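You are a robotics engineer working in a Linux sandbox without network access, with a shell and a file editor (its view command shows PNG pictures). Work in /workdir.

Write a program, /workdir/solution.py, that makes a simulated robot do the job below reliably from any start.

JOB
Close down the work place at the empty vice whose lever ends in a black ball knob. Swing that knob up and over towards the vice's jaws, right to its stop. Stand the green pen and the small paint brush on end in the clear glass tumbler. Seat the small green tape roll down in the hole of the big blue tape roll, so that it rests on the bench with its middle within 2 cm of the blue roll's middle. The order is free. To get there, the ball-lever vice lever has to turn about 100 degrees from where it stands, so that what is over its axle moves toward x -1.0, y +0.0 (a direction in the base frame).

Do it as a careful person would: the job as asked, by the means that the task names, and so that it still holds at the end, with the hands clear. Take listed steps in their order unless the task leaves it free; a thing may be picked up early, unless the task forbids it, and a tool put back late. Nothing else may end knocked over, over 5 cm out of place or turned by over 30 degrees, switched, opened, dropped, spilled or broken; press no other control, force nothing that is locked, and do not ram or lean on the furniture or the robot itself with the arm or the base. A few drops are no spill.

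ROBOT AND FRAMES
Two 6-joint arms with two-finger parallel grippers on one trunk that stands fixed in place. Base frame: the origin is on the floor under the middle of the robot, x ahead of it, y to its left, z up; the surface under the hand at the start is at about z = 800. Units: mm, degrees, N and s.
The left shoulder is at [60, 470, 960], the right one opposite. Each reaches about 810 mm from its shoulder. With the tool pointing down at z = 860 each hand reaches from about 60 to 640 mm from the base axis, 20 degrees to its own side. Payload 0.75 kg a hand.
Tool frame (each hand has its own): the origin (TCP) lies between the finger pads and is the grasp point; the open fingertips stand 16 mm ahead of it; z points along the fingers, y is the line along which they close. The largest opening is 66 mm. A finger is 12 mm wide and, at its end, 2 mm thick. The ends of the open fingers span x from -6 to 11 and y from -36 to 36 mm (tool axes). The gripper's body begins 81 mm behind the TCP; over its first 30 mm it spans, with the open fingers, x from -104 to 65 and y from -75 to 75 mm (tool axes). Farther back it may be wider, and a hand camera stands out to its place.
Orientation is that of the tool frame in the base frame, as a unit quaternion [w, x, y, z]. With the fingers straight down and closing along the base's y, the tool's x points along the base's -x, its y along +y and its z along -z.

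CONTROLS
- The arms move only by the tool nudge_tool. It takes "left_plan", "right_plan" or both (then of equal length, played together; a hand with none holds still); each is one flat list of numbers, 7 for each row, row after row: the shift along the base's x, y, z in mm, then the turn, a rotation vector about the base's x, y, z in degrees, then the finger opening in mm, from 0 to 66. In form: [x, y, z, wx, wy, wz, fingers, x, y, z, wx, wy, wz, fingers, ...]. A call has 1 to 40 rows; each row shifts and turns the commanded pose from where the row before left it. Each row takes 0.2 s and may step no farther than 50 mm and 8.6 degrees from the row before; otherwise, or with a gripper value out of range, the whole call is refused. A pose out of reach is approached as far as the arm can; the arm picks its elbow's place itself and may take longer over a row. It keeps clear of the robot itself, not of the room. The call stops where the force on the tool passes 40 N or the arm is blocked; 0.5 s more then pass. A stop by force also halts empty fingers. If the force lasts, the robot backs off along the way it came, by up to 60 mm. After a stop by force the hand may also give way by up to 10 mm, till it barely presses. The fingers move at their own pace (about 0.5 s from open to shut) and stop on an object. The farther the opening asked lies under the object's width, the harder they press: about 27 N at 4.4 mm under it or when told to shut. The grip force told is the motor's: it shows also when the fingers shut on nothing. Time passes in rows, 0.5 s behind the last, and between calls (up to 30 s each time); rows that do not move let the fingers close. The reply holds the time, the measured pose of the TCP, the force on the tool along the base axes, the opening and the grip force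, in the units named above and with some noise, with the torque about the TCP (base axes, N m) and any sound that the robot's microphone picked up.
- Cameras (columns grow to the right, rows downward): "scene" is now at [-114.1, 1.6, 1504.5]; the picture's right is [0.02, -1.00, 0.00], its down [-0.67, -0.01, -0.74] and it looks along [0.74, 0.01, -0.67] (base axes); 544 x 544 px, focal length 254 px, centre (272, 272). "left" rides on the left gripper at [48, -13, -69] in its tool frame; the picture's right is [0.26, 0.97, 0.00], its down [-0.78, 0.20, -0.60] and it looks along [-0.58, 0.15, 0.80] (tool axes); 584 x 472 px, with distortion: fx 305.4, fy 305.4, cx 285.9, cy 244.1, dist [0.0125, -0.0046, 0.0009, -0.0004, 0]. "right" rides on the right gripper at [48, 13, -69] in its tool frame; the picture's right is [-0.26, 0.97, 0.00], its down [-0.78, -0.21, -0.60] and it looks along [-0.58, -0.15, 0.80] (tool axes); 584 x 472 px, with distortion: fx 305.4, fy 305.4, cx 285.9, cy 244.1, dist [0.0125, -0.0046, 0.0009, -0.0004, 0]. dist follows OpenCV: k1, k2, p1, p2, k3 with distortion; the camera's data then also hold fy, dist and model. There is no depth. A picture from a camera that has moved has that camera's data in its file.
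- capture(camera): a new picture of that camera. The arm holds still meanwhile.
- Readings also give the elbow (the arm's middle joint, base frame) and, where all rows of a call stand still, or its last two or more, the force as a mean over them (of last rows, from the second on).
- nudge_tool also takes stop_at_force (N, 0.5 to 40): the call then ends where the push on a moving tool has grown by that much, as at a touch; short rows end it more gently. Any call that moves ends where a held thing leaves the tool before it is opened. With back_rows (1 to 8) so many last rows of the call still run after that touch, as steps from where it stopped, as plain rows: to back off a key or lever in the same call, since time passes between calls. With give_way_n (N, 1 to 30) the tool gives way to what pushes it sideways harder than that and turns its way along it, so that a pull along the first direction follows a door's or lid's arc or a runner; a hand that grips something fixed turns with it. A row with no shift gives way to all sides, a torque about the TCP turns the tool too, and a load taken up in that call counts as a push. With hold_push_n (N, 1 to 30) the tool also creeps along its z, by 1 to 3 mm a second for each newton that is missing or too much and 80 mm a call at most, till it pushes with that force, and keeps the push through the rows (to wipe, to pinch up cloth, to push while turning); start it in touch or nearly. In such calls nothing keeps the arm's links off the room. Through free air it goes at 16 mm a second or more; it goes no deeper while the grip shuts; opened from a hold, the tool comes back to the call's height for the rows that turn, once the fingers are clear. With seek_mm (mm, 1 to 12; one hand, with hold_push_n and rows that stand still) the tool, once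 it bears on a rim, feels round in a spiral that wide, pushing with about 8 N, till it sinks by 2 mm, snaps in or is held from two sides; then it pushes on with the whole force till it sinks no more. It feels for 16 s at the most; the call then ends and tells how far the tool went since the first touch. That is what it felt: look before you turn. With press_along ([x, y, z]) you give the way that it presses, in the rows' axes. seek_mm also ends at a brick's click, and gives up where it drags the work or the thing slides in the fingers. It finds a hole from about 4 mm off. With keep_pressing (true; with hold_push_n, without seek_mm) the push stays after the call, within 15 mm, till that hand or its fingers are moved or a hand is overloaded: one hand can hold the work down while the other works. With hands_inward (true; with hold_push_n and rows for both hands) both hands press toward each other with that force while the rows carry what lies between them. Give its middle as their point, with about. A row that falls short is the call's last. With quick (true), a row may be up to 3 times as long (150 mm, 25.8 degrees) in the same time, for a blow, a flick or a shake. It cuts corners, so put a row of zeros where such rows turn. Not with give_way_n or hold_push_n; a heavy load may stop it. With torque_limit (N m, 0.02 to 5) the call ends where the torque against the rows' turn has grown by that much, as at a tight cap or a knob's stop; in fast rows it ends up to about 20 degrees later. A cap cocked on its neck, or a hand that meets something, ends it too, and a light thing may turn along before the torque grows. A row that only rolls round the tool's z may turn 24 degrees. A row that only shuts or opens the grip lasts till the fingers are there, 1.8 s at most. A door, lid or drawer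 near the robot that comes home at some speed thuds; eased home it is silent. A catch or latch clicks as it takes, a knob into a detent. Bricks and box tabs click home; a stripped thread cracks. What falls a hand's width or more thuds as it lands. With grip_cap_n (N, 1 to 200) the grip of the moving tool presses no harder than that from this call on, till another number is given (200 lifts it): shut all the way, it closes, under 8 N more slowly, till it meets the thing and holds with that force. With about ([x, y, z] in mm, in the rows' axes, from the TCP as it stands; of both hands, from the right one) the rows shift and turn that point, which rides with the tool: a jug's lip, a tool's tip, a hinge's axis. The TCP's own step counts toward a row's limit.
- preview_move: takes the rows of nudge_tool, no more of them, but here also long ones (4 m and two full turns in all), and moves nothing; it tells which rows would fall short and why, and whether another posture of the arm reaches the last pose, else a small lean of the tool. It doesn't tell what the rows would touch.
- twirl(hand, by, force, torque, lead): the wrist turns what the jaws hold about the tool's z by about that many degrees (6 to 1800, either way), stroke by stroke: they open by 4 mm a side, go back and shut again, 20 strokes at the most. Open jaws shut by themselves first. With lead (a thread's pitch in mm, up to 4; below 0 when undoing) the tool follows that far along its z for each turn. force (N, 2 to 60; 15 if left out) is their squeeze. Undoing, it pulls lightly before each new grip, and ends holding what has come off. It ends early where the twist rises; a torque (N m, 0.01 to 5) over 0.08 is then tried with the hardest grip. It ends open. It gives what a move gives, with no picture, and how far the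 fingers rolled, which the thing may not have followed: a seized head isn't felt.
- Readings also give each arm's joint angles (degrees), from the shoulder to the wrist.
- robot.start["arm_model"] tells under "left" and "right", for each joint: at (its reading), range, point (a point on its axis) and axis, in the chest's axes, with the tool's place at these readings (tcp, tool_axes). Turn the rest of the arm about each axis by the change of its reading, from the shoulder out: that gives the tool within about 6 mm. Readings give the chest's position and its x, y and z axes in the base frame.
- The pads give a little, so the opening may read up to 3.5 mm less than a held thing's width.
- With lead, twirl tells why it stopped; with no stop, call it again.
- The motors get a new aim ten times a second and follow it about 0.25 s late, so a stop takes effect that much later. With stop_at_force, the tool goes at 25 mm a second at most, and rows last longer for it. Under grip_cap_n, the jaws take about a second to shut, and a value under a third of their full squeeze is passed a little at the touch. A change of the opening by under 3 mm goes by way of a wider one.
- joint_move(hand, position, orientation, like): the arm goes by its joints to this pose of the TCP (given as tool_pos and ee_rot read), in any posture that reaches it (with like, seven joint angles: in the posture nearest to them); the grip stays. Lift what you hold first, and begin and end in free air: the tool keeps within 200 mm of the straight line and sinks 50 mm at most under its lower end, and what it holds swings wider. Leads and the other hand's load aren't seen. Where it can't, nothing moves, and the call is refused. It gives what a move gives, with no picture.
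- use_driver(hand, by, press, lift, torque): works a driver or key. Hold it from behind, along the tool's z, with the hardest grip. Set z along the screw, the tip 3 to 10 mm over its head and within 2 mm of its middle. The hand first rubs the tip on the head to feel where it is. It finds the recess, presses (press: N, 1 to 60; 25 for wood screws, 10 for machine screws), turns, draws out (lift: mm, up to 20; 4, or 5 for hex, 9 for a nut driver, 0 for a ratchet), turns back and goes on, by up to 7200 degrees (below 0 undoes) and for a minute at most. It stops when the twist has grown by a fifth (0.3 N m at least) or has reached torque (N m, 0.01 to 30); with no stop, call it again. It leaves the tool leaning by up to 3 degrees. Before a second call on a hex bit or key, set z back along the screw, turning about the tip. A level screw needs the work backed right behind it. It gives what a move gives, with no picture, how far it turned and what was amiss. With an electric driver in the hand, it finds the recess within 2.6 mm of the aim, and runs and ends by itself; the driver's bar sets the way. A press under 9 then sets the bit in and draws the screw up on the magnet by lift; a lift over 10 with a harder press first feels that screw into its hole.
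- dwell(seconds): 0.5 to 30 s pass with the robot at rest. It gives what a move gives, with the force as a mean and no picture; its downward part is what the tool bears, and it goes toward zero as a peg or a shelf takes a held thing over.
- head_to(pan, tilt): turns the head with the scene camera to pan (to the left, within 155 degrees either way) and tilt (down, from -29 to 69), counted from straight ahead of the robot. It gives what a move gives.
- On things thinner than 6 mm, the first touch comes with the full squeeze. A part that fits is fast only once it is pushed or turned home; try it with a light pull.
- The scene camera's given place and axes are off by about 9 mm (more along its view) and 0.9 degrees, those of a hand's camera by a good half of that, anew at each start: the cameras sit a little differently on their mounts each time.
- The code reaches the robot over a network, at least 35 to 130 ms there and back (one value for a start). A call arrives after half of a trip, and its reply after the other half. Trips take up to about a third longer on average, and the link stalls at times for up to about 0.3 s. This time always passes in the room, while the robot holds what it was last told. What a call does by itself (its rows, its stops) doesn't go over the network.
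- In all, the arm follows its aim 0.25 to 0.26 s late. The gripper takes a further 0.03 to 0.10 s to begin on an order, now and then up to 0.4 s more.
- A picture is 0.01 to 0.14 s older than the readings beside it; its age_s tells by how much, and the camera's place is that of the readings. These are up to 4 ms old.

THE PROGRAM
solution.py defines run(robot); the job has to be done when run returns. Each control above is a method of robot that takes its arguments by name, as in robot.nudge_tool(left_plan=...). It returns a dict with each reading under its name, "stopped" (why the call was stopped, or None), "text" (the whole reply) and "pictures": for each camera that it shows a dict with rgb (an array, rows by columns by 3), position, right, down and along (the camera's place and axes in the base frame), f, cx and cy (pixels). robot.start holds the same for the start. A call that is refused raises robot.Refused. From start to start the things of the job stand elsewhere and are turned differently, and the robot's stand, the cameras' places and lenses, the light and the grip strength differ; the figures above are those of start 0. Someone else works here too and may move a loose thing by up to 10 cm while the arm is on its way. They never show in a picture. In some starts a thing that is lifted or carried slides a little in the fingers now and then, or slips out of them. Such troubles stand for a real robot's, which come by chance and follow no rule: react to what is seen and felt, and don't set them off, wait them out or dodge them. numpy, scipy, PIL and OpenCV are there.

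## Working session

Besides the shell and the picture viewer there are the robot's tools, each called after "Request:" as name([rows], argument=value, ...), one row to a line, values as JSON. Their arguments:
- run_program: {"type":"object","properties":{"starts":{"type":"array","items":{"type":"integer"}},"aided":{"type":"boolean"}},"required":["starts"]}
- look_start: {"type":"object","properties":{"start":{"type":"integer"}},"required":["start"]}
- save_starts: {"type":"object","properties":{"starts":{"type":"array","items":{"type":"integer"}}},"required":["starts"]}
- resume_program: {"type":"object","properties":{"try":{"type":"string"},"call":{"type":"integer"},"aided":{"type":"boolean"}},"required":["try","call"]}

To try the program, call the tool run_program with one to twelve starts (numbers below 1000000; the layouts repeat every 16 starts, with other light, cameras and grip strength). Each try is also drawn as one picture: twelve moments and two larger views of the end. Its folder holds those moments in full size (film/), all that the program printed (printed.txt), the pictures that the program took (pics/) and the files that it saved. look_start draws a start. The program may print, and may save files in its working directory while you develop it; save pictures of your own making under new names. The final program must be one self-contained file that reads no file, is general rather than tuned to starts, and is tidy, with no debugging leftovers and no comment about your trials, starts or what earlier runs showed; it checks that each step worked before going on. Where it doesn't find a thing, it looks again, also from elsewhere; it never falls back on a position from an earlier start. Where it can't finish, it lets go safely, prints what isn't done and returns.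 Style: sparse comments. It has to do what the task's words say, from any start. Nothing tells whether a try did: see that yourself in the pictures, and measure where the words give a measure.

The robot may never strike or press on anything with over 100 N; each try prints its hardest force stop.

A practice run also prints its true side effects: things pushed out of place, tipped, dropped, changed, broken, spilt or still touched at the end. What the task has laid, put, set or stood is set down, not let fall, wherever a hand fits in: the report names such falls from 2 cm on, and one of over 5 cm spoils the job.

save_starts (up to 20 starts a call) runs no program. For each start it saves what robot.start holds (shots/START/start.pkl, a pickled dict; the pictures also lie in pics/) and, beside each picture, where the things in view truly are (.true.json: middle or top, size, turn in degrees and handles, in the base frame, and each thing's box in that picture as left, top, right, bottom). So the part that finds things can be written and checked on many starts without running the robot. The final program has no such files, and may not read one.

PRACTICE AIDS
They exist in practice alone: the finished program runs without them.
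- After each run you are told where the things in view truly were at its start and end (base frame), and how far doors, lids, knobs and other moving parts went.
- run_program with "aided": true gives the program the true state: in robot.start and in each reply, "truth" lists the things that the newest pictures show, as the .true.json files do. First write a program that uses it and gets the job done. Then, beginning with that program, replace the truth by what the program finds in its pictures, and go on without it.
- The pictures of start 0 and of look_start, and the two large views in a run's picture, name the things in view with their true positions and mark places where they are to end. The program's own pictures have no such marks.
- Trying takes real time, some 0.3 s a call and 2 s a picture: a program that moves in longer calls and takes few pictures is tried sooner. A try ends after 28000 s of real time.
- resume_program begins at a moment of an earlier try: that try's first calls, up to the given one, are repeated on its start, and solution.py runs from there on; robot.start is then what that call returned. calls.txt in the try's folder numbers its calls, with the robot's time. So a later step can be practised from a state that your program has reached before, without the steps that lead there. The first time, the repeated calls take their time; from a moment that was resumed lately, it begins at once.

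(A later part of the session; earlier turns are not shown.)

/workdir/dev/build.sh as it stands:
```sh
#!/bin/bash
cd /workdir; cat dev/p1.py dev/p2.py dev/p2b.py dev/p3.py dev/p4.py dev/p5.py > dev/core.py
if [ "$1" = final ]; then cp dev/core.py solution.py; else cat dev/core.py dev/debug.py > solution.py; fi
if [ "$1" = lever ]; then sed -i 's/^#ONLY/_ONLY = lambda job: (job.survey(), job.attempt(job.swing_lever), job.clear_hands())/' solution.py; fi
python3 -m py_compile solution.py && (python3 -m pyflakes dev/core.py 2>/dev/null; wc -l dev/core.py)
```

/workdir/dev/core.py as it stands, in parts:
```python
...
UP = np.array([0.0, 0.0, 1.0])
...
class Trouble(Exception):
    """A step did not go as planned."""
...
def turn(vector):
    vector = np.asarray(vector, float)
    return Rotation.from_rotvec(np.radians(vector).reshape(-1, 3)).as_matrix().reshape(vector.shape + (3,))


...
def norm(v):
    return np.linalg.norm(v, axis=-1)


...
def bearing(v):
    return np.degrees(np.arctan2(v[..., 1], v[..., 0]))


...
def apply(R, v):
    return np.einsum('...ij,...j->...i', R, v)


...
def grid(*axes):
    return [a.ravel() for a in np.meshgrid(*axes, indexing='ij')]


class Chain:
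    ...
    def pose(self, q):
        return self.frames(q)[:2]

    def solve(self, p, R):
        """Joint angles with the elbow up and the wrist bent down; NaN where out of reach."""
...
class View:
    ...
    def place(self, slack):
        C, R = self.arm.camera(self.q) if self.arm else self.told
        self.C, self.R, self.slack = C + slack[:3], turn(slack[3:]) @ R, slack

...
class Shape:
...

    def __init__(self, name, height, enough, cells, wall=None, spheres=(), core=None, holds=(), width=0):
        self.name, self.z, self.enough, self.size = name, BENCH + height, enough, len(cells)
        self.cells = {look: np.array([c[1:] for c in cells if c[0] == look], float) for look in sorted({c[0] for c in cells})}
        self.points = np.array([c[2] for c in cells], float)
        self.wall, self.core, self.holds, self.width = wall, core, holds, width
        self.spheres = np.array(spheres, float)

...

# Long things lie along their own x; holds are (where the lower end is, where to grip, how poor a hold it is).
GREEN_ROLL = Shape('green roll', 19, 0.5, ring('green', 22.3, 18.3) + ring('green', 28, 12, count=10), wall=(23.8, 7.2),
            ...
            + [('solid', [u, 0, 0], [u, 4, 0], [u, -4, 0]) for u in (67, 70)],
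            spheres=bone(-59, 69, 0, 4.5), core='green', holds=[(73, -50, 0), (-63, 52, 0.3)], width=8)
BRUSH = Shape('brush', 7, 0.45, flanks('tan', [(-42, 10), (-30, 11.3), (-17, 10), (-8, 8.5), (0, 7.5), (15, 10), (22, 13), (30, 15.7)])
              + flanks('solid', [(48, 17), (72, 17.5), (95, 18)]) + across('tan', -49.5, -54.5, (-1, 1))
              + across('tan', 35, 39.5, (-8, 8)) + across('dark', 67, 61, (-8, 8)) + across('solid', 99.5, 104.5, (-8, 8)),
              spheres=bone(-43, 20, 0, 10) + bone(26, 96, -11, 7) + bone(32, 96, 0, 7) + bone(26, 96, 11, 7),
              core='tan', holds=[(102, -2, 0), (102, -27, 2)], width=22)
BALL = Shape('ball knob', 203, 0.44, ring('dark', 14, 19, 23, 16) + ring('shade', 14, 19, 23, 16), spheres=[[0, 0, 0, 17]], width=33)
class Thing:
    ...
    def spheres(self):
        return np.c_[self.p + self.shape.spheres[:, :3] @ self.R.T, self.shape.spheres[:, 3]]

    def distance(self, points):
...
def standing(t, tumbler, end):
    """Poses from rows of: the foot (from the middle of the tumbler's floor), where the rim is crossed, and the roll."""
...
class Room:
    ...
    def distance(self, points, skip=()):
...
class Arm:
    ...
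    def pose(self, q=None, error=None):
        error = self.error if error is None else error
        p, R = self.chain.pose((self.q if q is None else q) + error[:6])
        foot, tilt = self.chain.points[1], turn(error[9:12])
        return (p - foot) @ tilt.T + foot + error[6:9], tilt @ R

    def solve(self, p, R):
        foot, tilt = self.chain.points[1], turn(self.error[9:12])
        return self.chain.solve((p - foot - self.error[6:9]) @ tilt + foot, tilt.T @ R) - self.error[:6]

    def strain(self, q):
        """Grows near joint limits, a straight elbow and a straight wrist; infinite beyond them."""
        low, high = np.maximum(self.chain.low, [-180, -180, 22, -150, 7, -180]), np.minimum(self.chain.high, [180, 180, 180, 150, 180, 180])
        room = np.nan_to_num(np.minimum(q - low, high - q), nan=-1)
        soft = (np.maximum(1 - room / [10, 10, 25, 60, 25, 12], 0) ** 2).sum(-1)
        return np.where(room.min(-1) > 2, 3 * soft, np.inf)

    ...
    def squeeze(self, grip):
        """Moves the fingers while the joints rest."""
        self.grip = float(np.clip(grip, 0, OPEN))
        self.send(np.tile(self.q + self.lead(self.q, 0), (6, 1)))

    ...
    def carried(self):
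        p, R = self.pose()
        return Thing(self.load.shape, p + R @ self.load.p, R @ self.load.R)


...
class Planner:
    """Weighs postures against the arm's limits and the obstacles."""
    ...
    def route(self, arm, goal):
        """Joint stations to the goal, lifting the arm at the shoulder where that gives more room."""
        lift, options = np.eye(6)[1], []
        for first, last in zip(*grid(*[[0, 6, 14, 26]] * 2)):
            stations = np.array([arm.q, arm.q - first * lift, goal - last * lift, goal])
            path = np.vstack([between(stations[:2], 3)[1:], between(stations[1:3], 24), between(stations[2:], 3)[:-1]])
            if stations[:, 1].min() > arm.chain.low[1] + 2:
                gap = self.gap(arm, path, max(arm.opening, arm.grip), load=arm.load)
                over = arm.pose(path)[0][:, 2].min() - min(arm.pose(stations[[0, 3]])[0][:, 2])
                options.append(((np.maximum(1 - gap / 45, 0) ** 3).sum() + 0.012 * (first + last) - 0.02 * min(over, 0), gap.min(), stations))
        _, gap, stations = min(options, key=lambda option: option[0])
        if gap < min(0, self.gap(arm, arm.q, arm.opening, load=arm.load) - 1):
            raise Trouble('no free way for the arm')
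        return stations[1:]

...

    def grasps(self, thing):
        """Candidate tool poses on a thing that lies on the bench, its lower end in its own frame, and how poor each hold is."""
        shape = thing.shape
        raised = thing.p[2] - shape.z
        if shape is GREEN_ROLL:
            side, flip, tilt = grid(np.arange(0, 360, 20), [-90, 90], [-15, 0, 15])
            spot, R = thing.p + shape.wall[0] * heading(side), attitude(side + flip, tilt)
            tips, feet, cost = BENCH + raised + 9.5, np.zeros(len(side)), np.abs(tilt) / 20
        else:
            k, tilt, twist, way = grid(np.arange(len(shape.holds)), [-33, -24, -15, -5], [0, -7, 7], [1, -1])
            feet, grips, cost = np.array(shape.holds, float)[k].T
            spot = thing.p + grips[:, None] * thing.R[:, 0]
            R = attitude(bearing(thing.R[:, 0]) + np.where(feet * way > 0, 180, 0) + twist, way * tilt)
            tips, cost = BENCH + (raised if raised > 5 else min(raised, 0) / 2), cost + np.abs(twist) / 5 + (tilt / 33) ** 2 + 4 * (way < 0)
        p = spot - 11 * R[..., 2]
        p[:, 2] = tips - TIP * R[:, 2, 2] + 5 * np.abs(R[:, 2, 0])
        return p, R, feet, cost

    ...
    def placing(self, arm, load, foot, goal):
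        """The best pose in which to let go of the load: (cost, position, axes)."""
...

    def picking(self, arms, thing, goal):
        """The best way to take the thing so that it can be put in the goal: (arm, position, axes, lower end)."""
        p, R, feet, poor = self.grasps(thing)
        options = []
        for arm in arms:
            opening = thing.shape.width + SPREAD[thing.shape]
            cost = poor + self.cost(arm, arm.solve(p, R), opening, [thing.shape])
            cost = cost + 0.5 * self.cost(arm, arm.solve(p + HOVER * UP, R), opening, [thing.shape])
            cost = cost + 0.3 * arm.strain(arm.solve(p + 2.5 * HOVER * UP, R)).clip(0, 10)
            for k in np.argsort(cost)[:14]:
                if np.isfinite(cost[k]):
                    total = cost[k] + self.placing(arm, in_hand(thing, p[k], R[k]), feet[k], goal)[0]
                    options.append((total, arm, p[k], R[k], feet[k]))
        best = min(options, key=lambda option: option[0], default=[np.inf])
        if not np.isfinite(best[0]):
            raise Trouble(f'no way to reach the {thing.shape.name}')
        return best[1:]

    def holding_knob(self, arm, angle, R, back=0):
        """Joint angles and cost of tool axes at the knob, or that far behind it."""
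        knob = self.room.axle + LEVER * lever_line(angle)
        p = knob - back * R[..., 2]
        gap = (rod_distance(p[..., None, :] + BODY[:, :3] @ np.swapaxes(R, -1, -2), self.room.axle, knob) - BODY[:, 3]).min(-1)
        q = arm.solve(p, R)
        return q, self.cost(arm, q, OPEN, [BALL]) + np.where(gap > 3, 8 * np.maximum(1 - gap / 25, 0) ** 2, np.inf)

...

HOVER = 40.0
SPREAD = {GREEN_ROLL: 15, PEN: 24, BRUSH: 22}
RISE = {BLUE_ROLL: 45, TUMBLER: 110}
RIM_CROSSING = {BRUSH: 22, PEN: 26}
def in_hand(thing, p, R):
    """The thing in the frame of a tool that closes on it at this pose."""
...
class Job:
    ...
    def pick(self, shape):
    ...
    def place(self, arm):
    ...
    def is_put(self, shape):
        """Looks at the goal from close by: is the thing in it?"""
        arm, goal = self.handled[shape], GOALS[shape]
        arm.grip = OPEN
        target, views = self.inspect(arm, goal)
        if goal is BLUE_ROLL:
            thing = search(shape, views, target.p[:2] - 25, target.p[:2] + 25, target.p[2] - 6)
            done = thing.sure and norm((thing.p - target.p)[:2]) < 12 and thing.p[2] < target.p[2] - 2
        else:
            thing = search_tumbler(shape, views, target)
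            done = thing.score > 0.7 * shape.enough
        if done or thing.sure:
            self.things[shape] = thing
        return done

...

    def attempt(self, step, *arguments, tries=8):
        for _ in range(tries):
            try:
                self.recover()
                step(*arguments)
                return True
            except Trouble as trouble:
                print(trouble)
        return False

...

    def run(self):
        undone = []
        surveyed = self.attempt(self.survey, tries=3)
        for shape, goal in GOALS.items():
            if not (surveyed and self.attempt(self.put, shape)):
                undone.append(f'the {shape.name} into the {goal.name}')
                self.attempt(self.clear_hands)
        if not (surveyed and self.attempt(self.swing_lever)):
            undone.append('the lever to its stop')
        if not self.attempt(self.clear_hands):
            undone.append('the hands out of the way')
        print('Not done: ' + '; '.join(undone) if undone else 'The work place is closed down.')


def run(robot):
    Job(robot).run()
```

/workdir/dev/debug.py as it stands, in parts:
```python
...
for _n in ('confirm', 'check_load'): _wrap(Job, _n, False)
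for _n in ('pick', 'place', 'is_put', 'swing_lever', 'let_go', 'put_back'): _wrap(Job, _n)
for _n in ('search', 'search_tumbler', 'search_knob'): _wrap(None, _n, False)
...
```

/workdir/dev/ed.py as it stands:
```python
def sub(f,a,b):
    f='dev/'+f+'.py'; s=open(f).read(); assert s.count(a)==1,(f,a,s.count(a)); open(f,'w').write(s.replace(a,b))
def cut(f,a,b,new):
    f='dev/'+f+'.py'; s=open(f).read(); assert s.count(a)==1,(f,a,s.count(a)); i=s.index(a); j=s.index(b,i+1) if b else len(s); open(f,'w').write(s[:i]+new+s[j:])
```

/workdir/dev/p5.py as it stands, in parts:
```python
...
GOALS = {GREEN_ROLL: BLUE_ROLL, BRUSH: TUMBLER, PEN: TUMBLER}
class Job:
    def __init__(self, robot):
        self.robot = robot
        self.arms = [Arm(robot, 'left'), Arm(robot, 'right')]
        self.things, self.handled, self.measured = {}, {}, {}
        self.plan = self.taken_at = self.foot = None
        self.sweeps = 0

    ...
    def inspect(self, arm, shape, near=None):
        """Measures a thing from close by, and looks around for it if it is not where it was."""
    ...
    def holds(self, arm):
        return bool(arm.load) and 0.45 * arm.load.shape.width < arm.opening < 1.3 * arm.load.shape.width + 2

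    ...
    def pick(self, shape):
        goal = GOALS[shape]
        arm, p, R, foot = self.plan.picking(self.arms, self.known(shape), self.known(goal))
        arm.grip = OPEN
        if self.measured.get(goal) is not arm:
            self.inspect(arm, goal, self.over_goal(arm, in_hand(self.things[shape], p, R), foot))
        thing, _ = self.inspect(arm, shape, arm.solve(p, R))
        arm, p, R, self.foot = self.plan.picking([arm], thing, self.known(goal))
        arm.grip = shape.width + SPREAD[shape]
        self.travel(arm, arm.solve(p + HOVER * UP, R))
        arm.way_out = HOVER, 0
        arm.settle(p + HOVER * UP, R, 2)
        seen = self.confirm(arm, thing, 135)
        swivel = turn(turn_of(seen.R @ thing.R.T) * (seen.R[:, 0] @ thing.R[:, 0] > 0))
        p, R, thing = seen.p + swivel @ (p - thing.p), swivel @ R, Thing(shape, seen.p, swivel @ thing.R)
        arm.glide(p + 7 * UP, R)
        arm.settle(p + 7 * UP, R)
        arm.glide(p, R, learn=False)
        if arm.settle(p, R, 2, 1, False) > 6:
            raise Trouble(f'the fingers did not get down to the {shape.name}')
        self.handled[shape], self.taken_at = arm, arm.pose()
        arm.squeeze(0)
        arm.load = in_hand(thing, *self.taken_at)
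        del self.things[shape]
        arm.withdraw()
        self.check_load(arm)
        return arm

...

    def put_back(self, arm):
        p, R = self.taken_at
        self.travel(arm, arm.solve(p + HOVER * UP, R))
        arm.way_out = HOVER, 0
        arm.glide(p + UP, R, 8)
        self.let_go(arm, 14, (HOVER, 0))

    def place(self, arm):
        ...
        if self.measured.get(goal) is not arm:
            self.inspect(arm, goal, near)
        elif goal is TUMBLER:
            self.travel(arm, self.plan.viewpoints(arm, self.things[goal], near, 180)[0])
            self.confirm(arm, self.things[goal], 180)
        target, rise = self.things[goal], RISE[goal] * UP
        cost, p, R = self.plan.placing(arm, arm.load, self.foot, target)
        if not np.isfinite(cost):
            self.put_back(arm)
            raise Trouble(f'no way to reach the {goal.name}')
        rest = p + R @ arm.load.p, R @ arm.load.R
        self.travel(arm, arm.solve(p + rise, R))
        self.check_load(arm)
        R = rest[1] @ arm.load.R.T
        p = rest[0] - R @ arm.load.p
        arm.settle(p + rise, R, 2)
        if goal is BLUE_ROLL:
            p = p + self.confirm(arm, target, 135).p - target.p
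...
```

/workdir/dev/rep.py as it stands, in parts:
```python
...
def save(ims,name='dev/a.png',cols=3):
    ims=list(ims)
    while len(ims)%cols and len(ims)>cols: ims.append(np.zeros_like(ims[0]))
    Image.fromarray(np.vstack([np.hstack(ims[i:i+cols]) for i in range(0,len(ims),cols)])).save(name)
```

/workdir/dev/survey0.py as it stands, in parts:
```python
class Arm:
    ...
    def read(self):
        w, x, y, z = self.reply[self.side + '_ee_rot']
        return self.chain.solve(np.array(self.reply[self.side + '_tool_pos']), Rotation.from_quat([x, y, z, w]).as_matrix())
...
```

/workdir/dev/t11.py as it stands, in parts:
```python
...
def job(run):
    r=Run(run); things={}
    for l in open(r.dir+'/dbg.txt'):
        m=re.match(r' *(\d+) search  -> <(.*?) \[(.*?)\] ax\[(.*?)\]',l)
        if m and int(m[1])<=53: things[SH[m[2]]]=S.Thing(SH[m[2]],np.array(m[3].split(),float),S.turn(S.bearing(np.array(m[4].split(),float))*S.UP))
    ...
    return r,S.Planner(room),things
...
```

View /workdir/runs/022_start13/film.png

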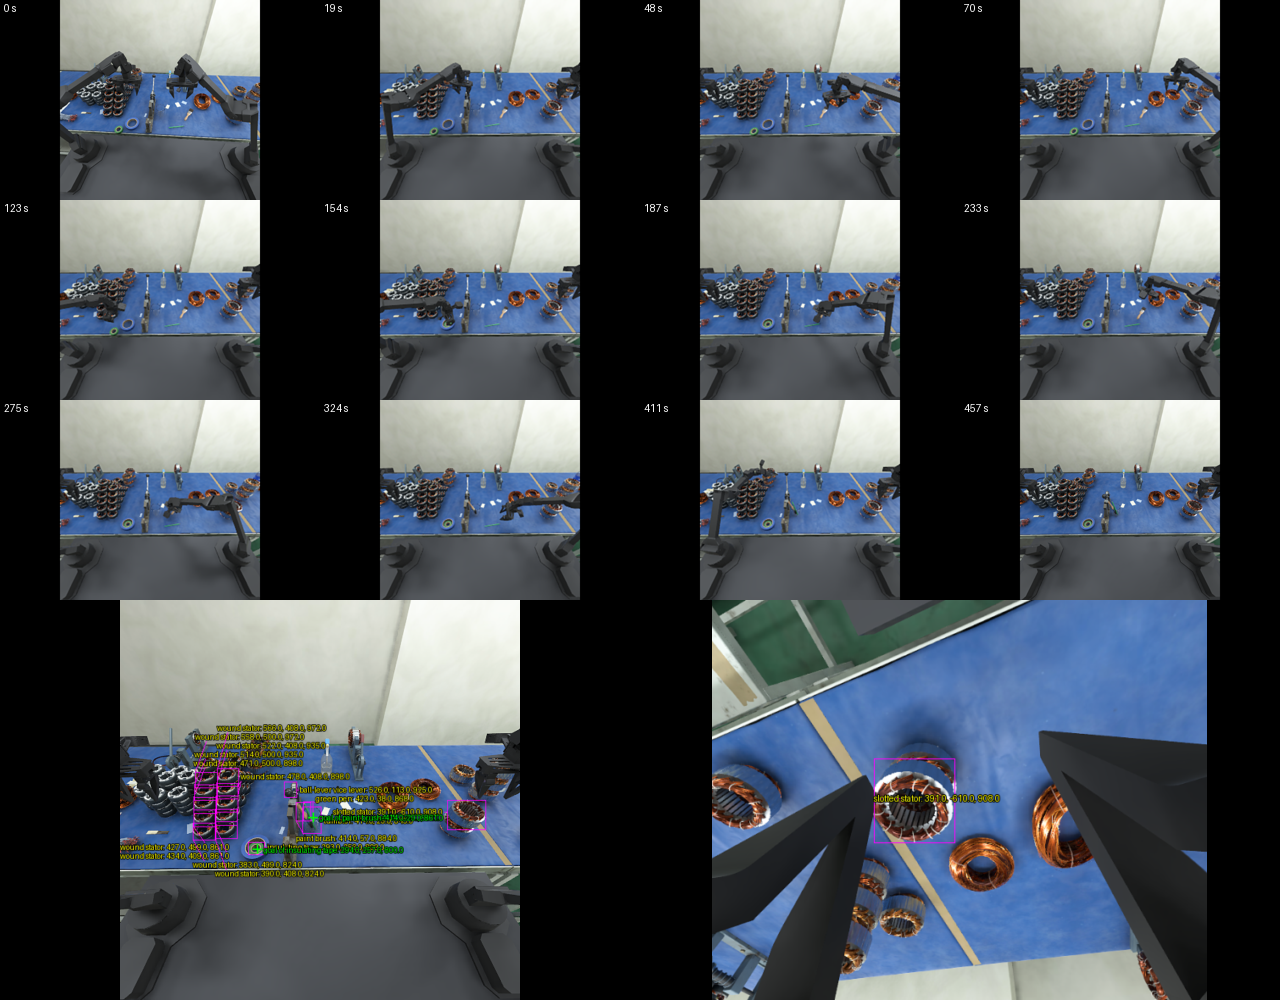

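```bash
cd /workdir && cat dev/t11.py dev/rep.py dev/ed.py; nproc; grep -h "search_tumbler" runs/022*/dbg.txt | cut -c1-120
```

```text
from rep import *
import re,time
def job(run):
    r=Run(run); things={}
    for l in open(r.dir+'/dbg.txt'):
        m=re.match(r' *(\d+) search  -> <(.*?) \[(.*?)\] ax\[(.*?)\]',l)
        if m and int(m[1])<=53: things[SH[m[2]]]=S.Thing(SH[m[2]],np.array(m[3].split(),float),S.turn(S.bearing(np.array(m[4].split(),float))*S.UP))
    room=S.Room.__new__(S.Room); room.things=things; room.height=r.d['height']; room.front=222.
    x,y,room.levels=[room.LOW[k]+room.STEP*np.arange(n) for k,n in enumerate(room.SIZE)]; room.ground=np.stack(np.meshgrid(x,y,[0.],indexing='ij'),-1)[:,:,0]; room.place_vice()
    return r,S.Planner(room),things
if __name__=='__main__':
  for s in sys.argv[1:]:
    r,plan,things=job('013_start'+s); arms=list(r.arms.values())
    c,ax,arm=min([(*plan.swing(a,35.3),a) for a in arms],key=lambda t:t[0])
    print(s,'lever',arm.side,round(c,1),'elbow',[int(arm.solve(plan.room.axle+197*S.lever_line(a),ax(a))[2]) for a in (35,50,70,90)],end=' ')
    for sh in (S.BRUSH,):
        t=time.time(); arm,p,R,foot=plan.picking(arms,things[sh],things[S.TUMBLER]); load=S.in_hand(things[sh],p,R); c,p2,R2=plan.placing(arm,load,foot,things[S.TUMBLER])
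        arm.load=load; arm.reply=dict(arm.reply,**{arm.side+'_opening':16}); arm.grip=0
        vs=plan.viewpoints(arm,things[S.TUMBLER],arm.solve(p2+110*S.UP,R2),180); arm.load=None
        print(sh.name,'grip %.0f tilt %.0f cost %.1f'%((p-things[sh].p)@things[sh].R[:,0],np.degrees(np.arcsin(R[2,0])),c),'slants',[int(np.degrees(np.arccos(S.unit(arm.camera(q)[0]-things[S.TUMBLER].p)[2]))) for q in vs],'%.1fs'%(time.time()-t))
import pickle,numpy as np,json,sys,glob,os,cv2
sys.path.insert(0,'dev')
import core as S
from PIL import Image
np.set_printoptions(precision=2,suppress=True,linewidth=200)
SH={s.name:s for s in (S.GREEN_ROLL,S.BLUE_ROLL,S.TUMBLER,S.PEN,S.BRUSH,S.BALL)}
class Run:
    def __init__(self,run):
        self.dir=glob.glob(f'runs/{run}*')[0] if not os.path.isdir(run) else run
        self.d=d=pickle.load(open(self.dir+'/dbg.pkl','rb'))
        class R: start=d['start']
        self.arms={k:S.Arm(R,k) for k in ['left','right']}
        for a,e in zip(self.arms.values(),d['errors']): a.error=e
        files=[f for f in sorted(glob.glob(self.dir+'/pics/*.png'),key=lambda f:int(os.path.basename(f).split('_')[0])) if 'scene' not in f and not os.path.basename(f).startswith('000')]
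        self.info={v['call']:dict(v,file=f) for v,f in zip(d['views'],files)}
    def view(self,call,distance=None):
        v=self.info[call]; pic=json.load(open(v['file'][:-4]+'.json')); pic['rgb']=np.array(Image.open(v['file']).convert('RGB'))
        arm=self.arms[v['side']]; view=S.View(pic,arm,distance or (v['args'][0] if v['args'] else 300))
        load=v['load'] and S.Thing(SH[v['load'][0]],*v['load'][1:])
        view.load=load; view.opening=v['opening']
        view.free=arm.open_view(v['opening'],load if v.get('past',True) else None)
        return view
def draw(view,things=(),scale=1,mask=True):
    im=view.rgb.astype(np.uint8).copy()
    if mask: im[~view.free]=im[~view.free]//2+np.uint8([60,0,0])
    im=cv2.resize(im,None,fx=scale,fy=scale)
    for t in things:
        R=t.shape.facing(view,t.p,t.R) if t.shape in (S.PEN,S.BALL) else t.R
        for look,cells in t.shape.cells.items():
            for k,c in enumerate([(255,255,0),(255,0,255)]):
                for u in view.project(t.p+cells[:,k]@R.T):
                    if np.abs(u).max()<3000: cv2.circle(im,tuple(int(x) for x in (u+.5)*scale),1,c,-1)
    return im
def save(ims,name='dev/a.png',cols=3):
    ims=list(ims)
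    while len(ims)%cols and len(ims)>cols: ims.append(np.zeros_like(ims[0]))
    Image.fromarray(np.vstack([np.hstack(ims[i:i+cols]) for i in range(0,len(ims),cols)])).save(name)
def sub(f,a,b):
    f='dev/'+f+'.py'; s=open(f).read(); assert s.count(a)==1,(f,a,s.count(a)); open(f,'w').write(s.replace(a,b))
def cut(f,a,b,new):
    f='dev/'+f+'.py'; s=open(f).read(); assert s.count(a)==1,(f,a,s.count(a)); i=s.index(a); j=s.index(b,i+1) if b else len(s); open(f,'w').write(s[:i]+new+s[j:])
2
124 search_tumbler  -> <brush [436.2  54.6 904.9] ax[-52 -28 -81] s0.14>
157 search_tumbler  -> <brush [430.4  20.6 905.1] ax[-40  10 -91] s0.12>
198 search_tumbler  -> <brush [408.   63.1 912.1] ax[  1 -41 -91] s0.59>
227 search_tumbler  -> <pen [414.7  30.4 868.1] ax[49 37 79] s0.80>
127 search_tumbler  -> <brush [277.5  51.1 901.7] ax[ 40 -49 -78] s0.68>
161 search_tumbler  -> <pen [300.6  53.7 884.4] ax[-39  24  89] s0.72>
134 search_tumbler  -> <brush [391.8  58.9 900.2] ax[-11 -59 -80] s0.66>
169 search_tumbler  -> <pen [408.7  43.1 882.1] ax[-6 46 89] s0.78>
128 search_tumbler  -> <brush [ 237.6 -207.8  902.2] ax[ 17 -58 -80] s0.69>
158 search_tumbler  -> <pen [ 258.7 -215.3  882.9] ax[-25  43  87] s0.86>
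116 search_tumbler  -> <brush [281.2 -64.2 913.4] ax[  6 -14 -99] s0.09>
153 search_tumbler  -> <brush [ 325.5 -112.1  899.4] ax[-57  29 -77] s0.80>
182 search_tumbler  -> <pen [321.5 -87.5 874.6] ax[ 23 -26  94] s0.64>
134 search_tumbler  -> <brush [ 313.6 -174.3  899.6] ax[-60 -16 -79] s0.75>
163 search_tumbler  -> <pen [ 299.  -200.1  873.7] ax[40 18 90] s0.72>
```

```bash
cd /workdir && cat > dev/t13.py <<'EOF'
from t11 import *
import matplotlib; matplotlib.use('Agg'); import matplotlib.pyplot as plt
runs=sys.argv[1:]
fig,axs=plt.subplots(2,(len(runs)+1)//2,figsize=(16,10))
for run,ax in zip(runs,axs.ravel()):
    r,plan,things=job(run); arms=list(r.arms.values()); rng=np.random.default_rng(1); room=plan.room
    ax.imshow(room.height[::-1,::-1],extent=[840,-840,90,930],cmap='Greys',vmax=200); ax.set_xlim(300,-600); ax.set_ylim(150,750)
    T=things[S.TUMBLER]; ax.add_patch(plt.Circle(T.p[[1,0]],40,fill=False))
    out=[]
    for sh in (S.BRUSH,S.PEN):
        own=things.pop(sh); n=bad=0; t0=time.time()
        if sh is S.PEN:
            p,R=S.standing(np.array([[0,-25,4,0,22,90.]]),T,102); things[S.BRUSH]=S.Thing(S.BRUSH,p[0],R[0])
        while n<30:
            c=own.p+rng.uniform(0,1.1)*(T.p-own.p)+rng.normal(0,55,3); c[2]=sh.z
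            th=S.Thing(sh,c,S.turn(rng.uniform(0,360)*S.UP)); sp=th.spheres()
            if (room.distance(sp[:,:3])-sp[:,3]).min()<-2 or sp[:,0].min()<190: continue
            n+=1
            try: plan.picking(arms,th,T); ok=True
            except S.Trouble: ok=False; bad+=1
            a,b=c+th.R[:,0]*(-50 if sh is S.BRUSH else -60),c+th.R[:,0]*(100 if sh is S.BRUSH else 70)
            ax.plot([a[1],b[1]],[a[0],b[0]],('g' if ok else 'r')+('-' if sh is S.BRUSH else '--'),lw=0.6 if ok else 2); 
            if not ok: ax.plot(a[1],a[0],'ro')
        out.append('%s %d/%d %.1fs'%(sh.name,bad,n,(time.time()-t0)/n))
    print(run,out,flush=True); ax.set_title(run)
plt.tight_layout(); plt.savefig('dev/a.png',dpi=80)
EOF
export OMP_NUM_THREADS=1; python3 -c "import matplotlib" && python3 dev/t13.py 022_start13 022_start14 022_start18 022_start19 014_start0 014_start10
```

```text
Traceback (most recent call last):
  File "<string>", line 1, in <module>
    import matplotlib
ModuleNotFoundError: No module named 'matplotlib'
```

```bash
cd /workdir && cat > dev/t13.py <<'EOF'
from t11 import *
ims=[]
for run in sys.argv[1:]:
    r,plan,things=job(run); arms=list(r.arms.values()); rng=np.random.default_rng(1); room=plan.room
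    px=lambda p:(int((300-p[1])*.6),int((750-p[0])*.6))
    v,u=np.mgrid[:360,:540]; h=room.height[((750-v/.6-90)/6).astype(int),((300-u/.6+840)/6).astype(int)]
    im=np.repeat(np.clip(255-h*1.2-30*(h>0),0,255).astype(np.uint8)[...,None],3,2).copy()
    T=things[S.TUMBLER]; cv2.circle(im,px(T.p),24,(0,0,255),1)
    out=[]
    for sh in (S.BRUSH,S.PEN):
        own=things.pop(sh); n=bad=0; t0=time.time()
        if sh is S.PEN:
            p,R=S.standing(np.array([[0,-25,4,0,22,90.]]),T,102); things[S.BRUSH]=S.Thing(S.BRUSH,p[0],R[0])
        while n<30:
            c=own.p+rng.uniform(0,1.1)*(T.p-own.p)+rng.normal(0,55,3); c[2]=sh.z
            th=S.Thing(sh,c,S.turn(rng.uniform(0,360)*S.UP)); sp=th.spheres()
            if (room.distance(sp[:,:3])-sp[:,3]).min()<-2 or sp[:,0].min()<190: continue
            n+=1
            try: plan.picking(arms,th,T); ok=True
            except S.Trouble: ok=False; bad+=1
            a,b=c+th.R[:,0]*(-50 if sh is S.BRUSH else -60),c+th.R[:,0]*(100 if sh is S.BRUSH else 70)
            col=(0,200,0) if ok else (255,0,0) if sh is S.BRUSH else (255,0,255)
            cv2.line(im,px(a),px(b),col,1 if ok else 2)
            if not ok: cv2.circle(im,px(a),4,col,-1)
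        out.append('%s %d/%d %.1fs'%(sh.name,bad,n,(time.time()-t0)/n))
    print(run,out,flush=True); ims.append(im)
save(ims)
EOF
export OMP_NUM_THREADS=1; python3 dev/t13.py 022_start13 022_start14 022_start18 022_start19 014_start0 014_start10
```

```text
022_start13 ['brush 3/30 0.1s', 'pen 0/30 1.2s']
022_start14 ['brush 1/30 0.2s', 'pen 1/30 1.1s']
022_start18 ['brush 3/30 0.2s', 'pen 2/30 1.2s']
022_start19 ['brush 3/30 0.2s', 'pen 2/30 1.4s']
014_start0 ['brush 0/30 0.2s', 'pen 4/30 1.3s']
014_start10 ['brush 3/30 0.2s', 'pen 2/30 1.5s']
```

View /workdir/dev/a.png

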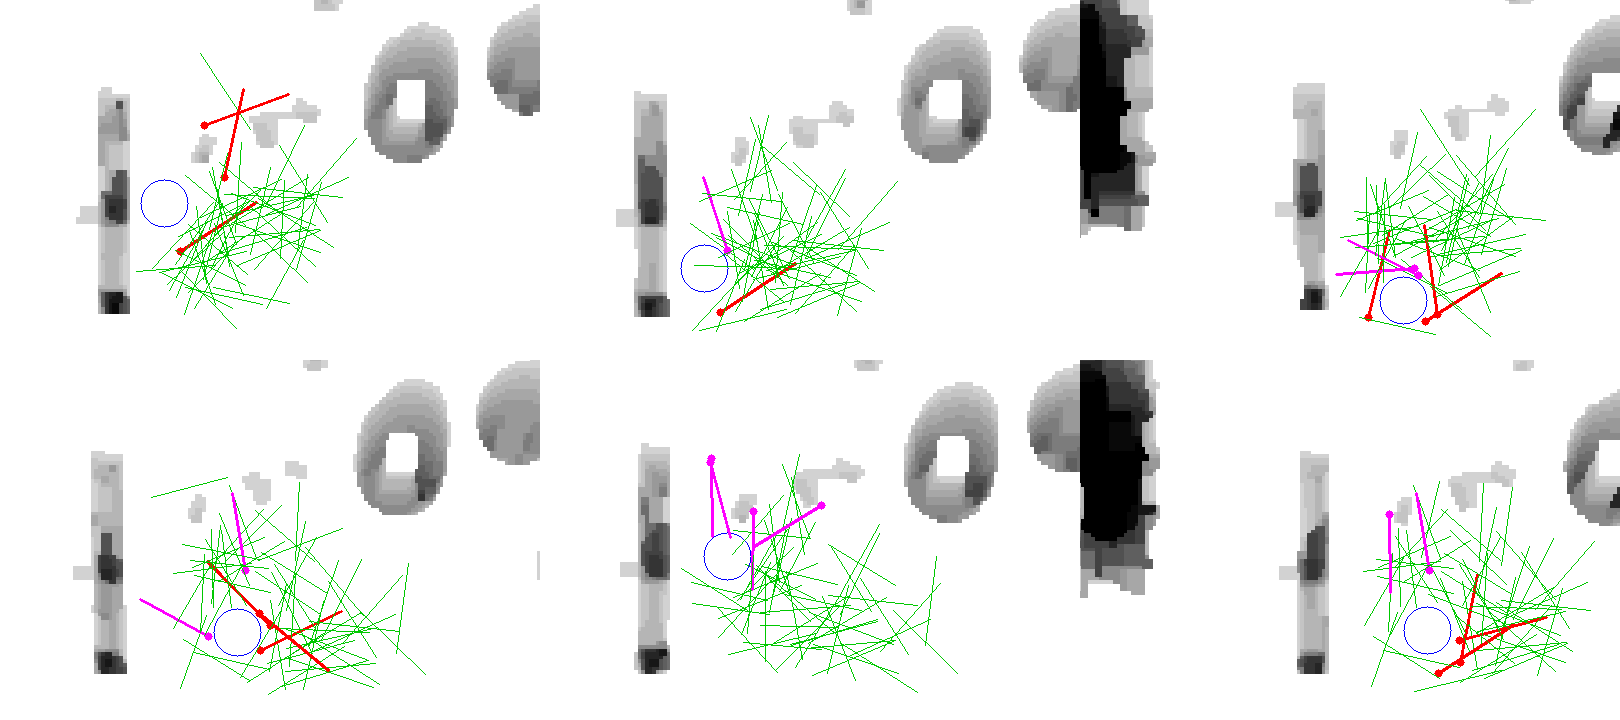

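```bash
cd /workdir && mkdir -p dev/bak022 && cp dev/p*.py dev/debug.py dev/bak022/ && cat > dev/e30.py <<'EOF'
from ed import *
sub('p2b',"core=None, holds=(), width=0):","core=None, holds=(), span=(), width=0):")
sub('p2b',"self.wall, self.core, self.holds, self.width = wall, core, holds, width","self.wall, self.core, self.holds, self.span, self.width = wall, core, holds, span, width")
sub('p2b',"# Long things lie along their own x; holds are (where the lower end is, where to grip, how poor a hold it is).",
 "# Long things lie along their own x. Holds are (where the lower end is, where to grip, how poor a hold it is);\n# the span is where they can be gripped just to be laid elsewhere.")
sub('p2b',"holds=[(73, -50, 0), (-63, 52, 0.3)], width=8)","holds=[(73, -50, 0), (-63, 52, 0.3)], span=range(-50, 56, 15), width=8)")
sub('p2b',"holds=[(102, -2, 0), (102, -27, 2)], width=22)","holds=[(102, -2, 0), (102, -27, 2)], span=(-30, -2, 46, 58), width=22)")

sub('p4',"def grasps(self, thing):","def grasps(self, thing, holds):")
sub('p4',"""            k, tilt, twist, way = grid(np.arange(len(shape.holds)), [-33, -24, -15, -5], [0, -7, 7], [1, -1])
            feet, grips, cost = np.array(shape.holds, float)[k].T""","""            k, tilt, twist, way = grid(np.arange(len(holds)), [-33, -24, -15, -5], [0, -7, 7], [1, -1])
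            feet, grips, cost = np.array(holds, float)[k].T""")
cut('p4',"    def picking(self, arms, thing, goal):","    def holding_knob",'''    def takings(self, arms, thing, holds):
        """The better ways to get the fingers round the thing: (cost, arm, position, axes, lower end)."""
        p, R, feet, poor = self.grasps(thing, holds)
        opening, options = thing.shape.width + SPREAD[thing.shape], []
        for arm in arms:
            cost = poor + self.cost(arm, arm.solve(p, R), opening, [thing.shape])
            cost = cost + 0.5 * self.cost(arm, arm.solve(p + HOVER * UP, R), opening, [thing.shape])
            cost = cost + 0.3 * arm.strain(arm.solve(p + 2.5 * HOVER * UP, R)).clip(0, 10)
            options += [(cost[k], arm, p[k], R[k], feet[k]) for k in np.argsort(cost)[:14] if np.isfinite(cost[k])]
        return options

    def picking(self, arms, thing, goal):
        """The best way to take the thing: (arm, position, axes, lower end). With no lower end it has to be laid elsewhere first."""
        options = [(cost + self.placing(arm, in_hand(thing, p, R), foot, goal)[0], arm, p, R, foot)
                   for cost, arm, p, R, foot in self.takings(arms, thing, thing.shape.holds)]
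        makeshift = [(end, grip, abs(grip) / 30) for end in (-1, 1) for grip in thing.shape.span]
        options += [(cost + REGRIP, arm, p, R, None) for cost, arm, p, R, _ in self.takings(arms, thing, makeshift)]
        best = min(options, key=lambda option: option[0], default=[np.inf])
        if not np.isfinite(best[0]):
            raise Trouble(f'no way to reach the {thing.shape.name}')
        return best[1:]

    def clearing(self, arm, goal):
        """A tool pose in which the load lies on a free part of the bench, not far from the goal."""
        load, now = arm.load, arm.carried()
        x, y, spin = grid(*[np.arange(-200, 201, 25)] * 2, np.arange(-90, 91, 30))
        where, axes = np.c_[now.p[0] + x, now.p[1] + y, np.full(len(x), load.shape.z)], turn((bearing(now.R[:, 0]) + spin)[:, None] * UP)
        points = where[:, None] + load.shape.spheres[:, :3] @ np.swapaxes(axes, 1, 2)
        free = np.minimum(self.room.distance(points, [load.shape]), points[..., 0] - self.room.front).min(1)
        R = axes @ load.R.T
        p = where - apply(R, load.p)
        cost = np.maximum(65 - free, 0) / 6 + (np.hypot(x, y) + np.abs(spin) + (norm(where - goal.p) if goal else 0)) / 100
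        cost += self.cost(arm, arm.solve(p, R), arm.opening + 14, [load.shape]) + arm.strain(arm.solve(p + HOVER * UP, R))
        k = cost.argmin()
        if not np.isfinite(cost[k]):
            raise Trouble(f'no free place for the {load.shape.name}')
        return p[k], R[k]

''')
sub('p4',"HOVER = 40.0\n","HOVER = 40.0\nREGRIP = 40.0  # the cost of laying a thing elsewhere first\n")

sub('p5',"self.plan = self.taken_at = self.foot = None","self.plan = self.foot = None")
sub('p5',"return bool(arm.load) and 0.45 * arm.load.shape.width < arm.opening < 1.3 * arm.load.shape.width + 2","return bool(arm.load) and 0.45 < arm.opening / arm.load.shape.width < 1.7")
sub('p5',"if self.measured.get(goal) is not arm:\n            self.inspect(arm, goal, self.over","if foot and self.measured.get(goal) is not arm:\n            self.inspect(arm, goal, self.over")
sub('p5',"""        self.handled[shape], self.taken_at = arm, arm.pose()
        arm.squeeze(0)
        arm.load = in_hand(thing, *self.taken_at)
""","""        self.handled[shape], load = arm, in_hand(thing, *arm.pose())
        arm.squeeze(0)
        arm.load = load
""")
sub('p5',"""    def put_back(self, arm):
        p, R = self.taken_at
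""","""    def lay_down(self, arm):
        p, R = self.plan.clearing(arm, self.things.get(GOALS[arm.load.shape]))
""")
sub('p5',"""            self.put_back(arm)
            raise""","""            self.lay_down(arm)
            raise""")
sub('p5',"                self.put_back(arm)\n","                self.lay_down(arm)\n")
sub('debug',"'put_back'","'lay_down'")
EOF
python3 dev/e30.py && grep -n "def put" -A12 dev/p5.py; grep -h -A2 "is_put\|search  -> <green" runs/022*/dbg.txt | grep -B1 "is_put (green" | cut -c1-100; grep -h "search  -> <blue" runs/022*/dbg.txt | cut -c1-100
```

```text
239:    def put(self, shape):
240-        arm = next((arm for arm in self.arms if arm.load), None)
241-        if not arm and shape in self.handled:
242-            if self.is_put(shape):
243-                return
244-            self.inspect(self.handled[shape], shape)
245-        self.place(arm or self.pick(shape))
246-        if not self.is_put(shape):
247-            raise Trouble(f'the {shape.name} is not in the {GOALS[shape].name}')
248-
249-    # The lever.
250-
251-    def lever_angle(self, knob):
 92 search  -> <green roll [291.6 251.3 820.5] ax[100   0   0] s0.96>
 92 is_put (green roll) -> .
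--
 91 search  -> <green roll [308.5 203.4 819.4] ax[100   0   0] s0.97>
 91 is_put (green roll) -> .
--
 91 search  -> <green roll [402.1 251.2 819.3] ax[100   0   0] s0.96>
 91 is_put (green roll) -> .
--
 88 search  -> <green roll [274.   -7.7 820.8] ax[100   0   0] s0.94>
 88 is_put (green roll) -> .
--
 87 search  -> <green roll [257.1 236.2 819. ] ax[100   0   0] s0.96>
 87 is_put (green roll) -> .
--
 91 search  -> <green roll [414.9  31.  823.4] ax[100   0   0] s0.96>
 91 is_put (green roll) -> .
 53 search  -> <blue roll [292.7 255.  824.5] ax[100   0   0] s0.69>
 60 search  -> <blue roll [292.4 252.5 825.1] ax[100   0   0] s0.88>
 92 search  -> <blue roll [298.1 253.3 825.1] ax[100   0   0] s0.76>
 53 search  -> <blue roll [308.8 206.9 821.7] ax[100   0   0] s0.82>
 60 search  -> <blue roll [309.6 207.8 824.1] ax[100   0   0] s0.94>
 91 search  -> <blue roll [312.1 208.8 823.7] ax[100   0   0] s0.82>
 53 search  -> <blue roll [400.2 248.7 821.2] ax[100   0   0] s0.72>
 60 search  -> <blue roll [399.9 250.7 823.7] ax[100   0   0] s0.94>
 91 search  -> <blue roll [394.6 250.2 823.9] ax[100   0   0] s0.84>
 53 search  -> <blue roll [275.5  -5.9 821.8] ax[100   0   0] s0.64>
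 60 search  -> <blue roll [274.5  -3.6 824.4] ax[100   0   0] s0.94>
 88 search  -> <blue roll [278.   -1.6 824. ] ax[100   0   0] s0.73>
 53 search  -> <blue roll [257.3 238.8 822.1] ax[100   0   0] s0.72>
 60 search  -> <blue roll [258.2 238.  824.1] ax[100   0   0] s0.85>
 87 search  -> <blue roll [261.3 242.1 823.6] ax[100   0   0] s0.76>
 53 search  -> <blue roll [416.3  32.7 820. ] ax[100   0   0] s0.66>
 60 search  -> <blue roll [416.9  32.8 826.4] ax[100   0   0] s0.92>
 91 search  -> <blue roll [419.2  36.2 827.3] ax[100   0   0] s0.73>
```

```bash
cd /workdir && cat > dev/e31.py <<'EOF'
from ed import *
sub('p5',"if foot and self.measured","if foot is not None and self.measured")
sub('p5',"""        self.place(arm or self.pick(shape))
""","""        arm = arm or self.pick(shape)
        if self.foot is None:
            self.lay_down(arm)
            raise Trouble(f'the {shape.name} had to be laid elsewhere for a better hold')
        self.place(arm)
""")
sub('p5',"norm((thing.p - target.p)[:2]) < 12 and thing.p[2] < target.p[2] - 2","norm((thing.p - target.p)[:2]) < 16 and thing.p[2] < target.p[2]")
sub('p5',"*arguments, tries=8):","*arguments, tries=10):")
sub('p5',"except Trouble as trouble:","except (Trouble, ValueError) as trouble:")
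cut('p5',"    def run(self):","def run(robot):",'''    def run(self):
        puts = [(f'the {shape.name} into the {goal.name}', self.put, shape) for shape, goal in GOALS.items()]
        steps = puts + [('the lever to its stop', self.swing_lever)]
        done = {name: False for name, *_ in steps}
        if self.attempt(self.survey, tries=3):
            for name, *step in steps + puts:  # the second round sees that all is still in place
                done[name] = self.attempt(*step)
                if not done[name] and not self.attempt(self.clear_hands):
                    break
        done['the hands out of the way'] = self.attempt(self.clear_hands)
        undone = [name for name in done if not done[name]]
        print('Not done: ' + '; '.join(undone) if undone else 'The work place is closed down.')


''')
sub('p4',"""        _, gap, stations = min(options, key=lambda option: option[0])
""","""        _, gap, stations = min(options, key=lambda option: option[0], default=(0, -np.inf, None))
""")
EOF
python3 dev/e31.py && dev/build.sh && python3 - <<'EOF'
import re
s=open('/workdir/dev/t13.py').read()
s=s.replace("""            try: plan.picking(arms,th,T); ok=True
            except S.Trouble: ok=False; bad+=1
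""","""            ok=False
            try:
                arm,p,R,foot=plan.picking(arms,th,T)
                if foot is not None: continue
                arm.load=S.in_hand(th,p,R); arm.carried=lambda:th; arm.reply=dict(arm.reply,**{arm.side+'_opening':sh.width})
                p2,R2=plan.clearing(arm,T); th2=S.Thing(sh,p2+R2@arm.load.p,R2@arm.load.R); arm.load=None
                ok=plan.picking(arms,th2,T)[3] is not None; mk+=1
                cv2.line(im,px(th2.p+th2.R[:,0]*-55),px(th2.p+th2.R[:,0]*80),(0,0,255),1)
            except S.Trouble as e: print(e)
            bad+=not ok
""").replace("n=bad=0","n=bad=mk=0").replace("'%s %d/%d %.1fs'%(sh.name,bad,n,","'%s bad %d shifted %d /%d %.1fs'%(sh.name,bad,mk,n,").replace("n<30","n<(100 if sh is S.BRUSH else 50)")
open('/workdir/dev/t13.py','w').write(s)
EOF
export OMP_NUM_THREADS=1; timeout 560 python3 dev/t13.py 022_start13 022_start18 022_start19 014_start0
```

```text
1389 dev/core.py
no way to reach the brush
no way to reach the pen
no way to reach the pen
022_start13 ['brush bad 1 shifted 7 /100 0.3s', 'pen bad 2 shifted 1 /50 1.4s']
no way to reach the brush
no way to reach the pen
022_start18 ['brush bad 1 shifted 11 /100 0.2s', 'pen bad 1 shifted 5 /50 1.1s']
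no way to reach the pen
022_start19 ['brush bad 1 shifted 13 /100 0.2s', 'pen bad 1 shifted 4 /50 1.5s']
no way to reach the brush
no way to reach the pen
no way to reach the pen
014_start0 ['brush bad 1 shifted 3 /100 0.3s', 'pen bad 2 shifted 1 /50 1.1s']
```

View /workdir/dev/a.png

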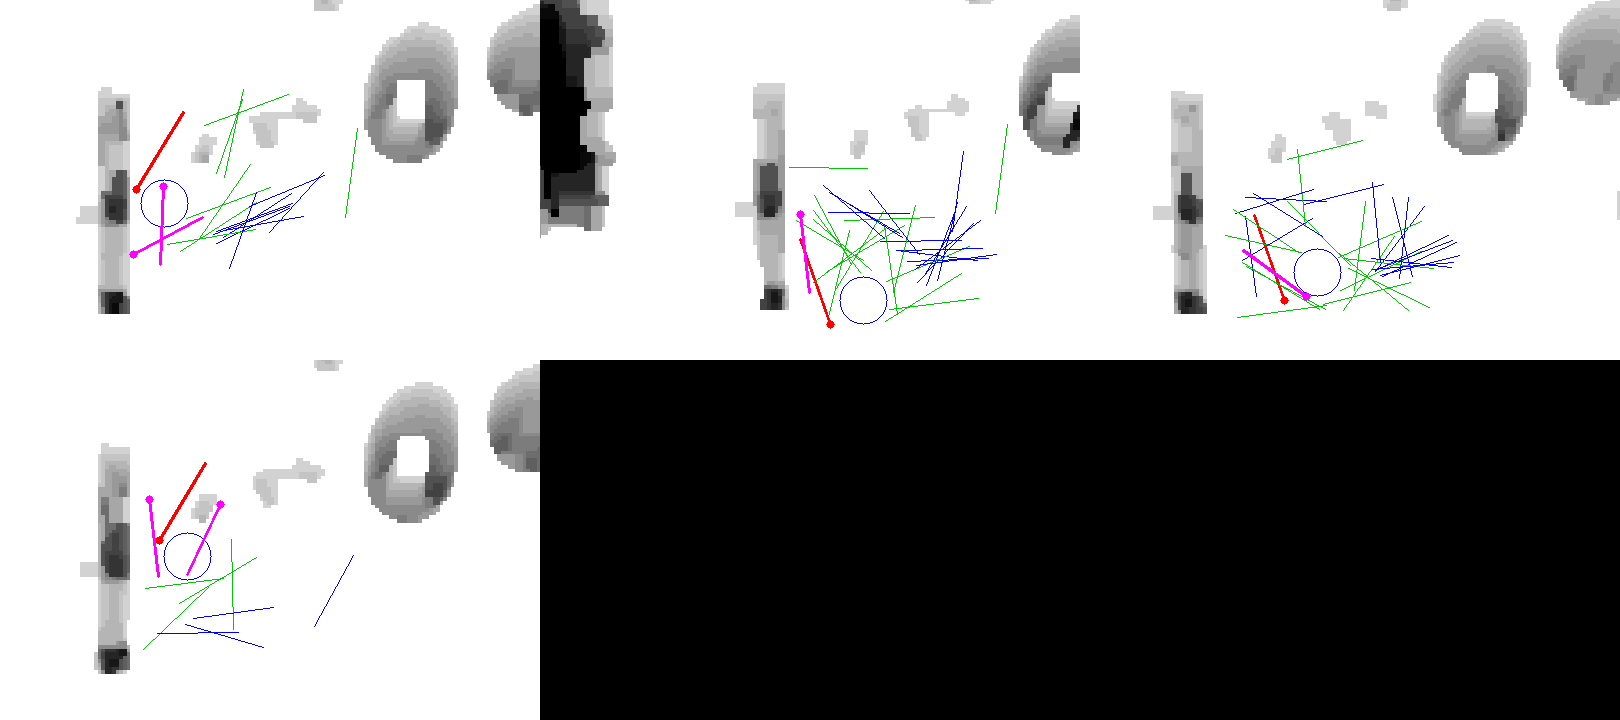

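```bash
cd /workdir && cat > dev/force.py <<'EOF'
_pk, _ld, _laid = Planner.picking, Job.lay_down, set()
def _p(self, arms, thing, goal):
    global REGRIP
    REGRIP = 40.0 if thing.shape in _laid else -40.0
    span = thing.shape.span
    if thing.shape is BRUSH: thing.shape.span = (46, 58)
    try: return _pk(self, arms, thing, goal)
    finally: thing.shape.span = span
def _d(self, arm):
    _laid.add(arm.load.shape); _ld(self, arm)
Planner.picking, Job.lay_down = _p, _d
EOF
cat dev/core.py dev/debug.py dev/force.py > solution.py
```

```text
(no output)
```

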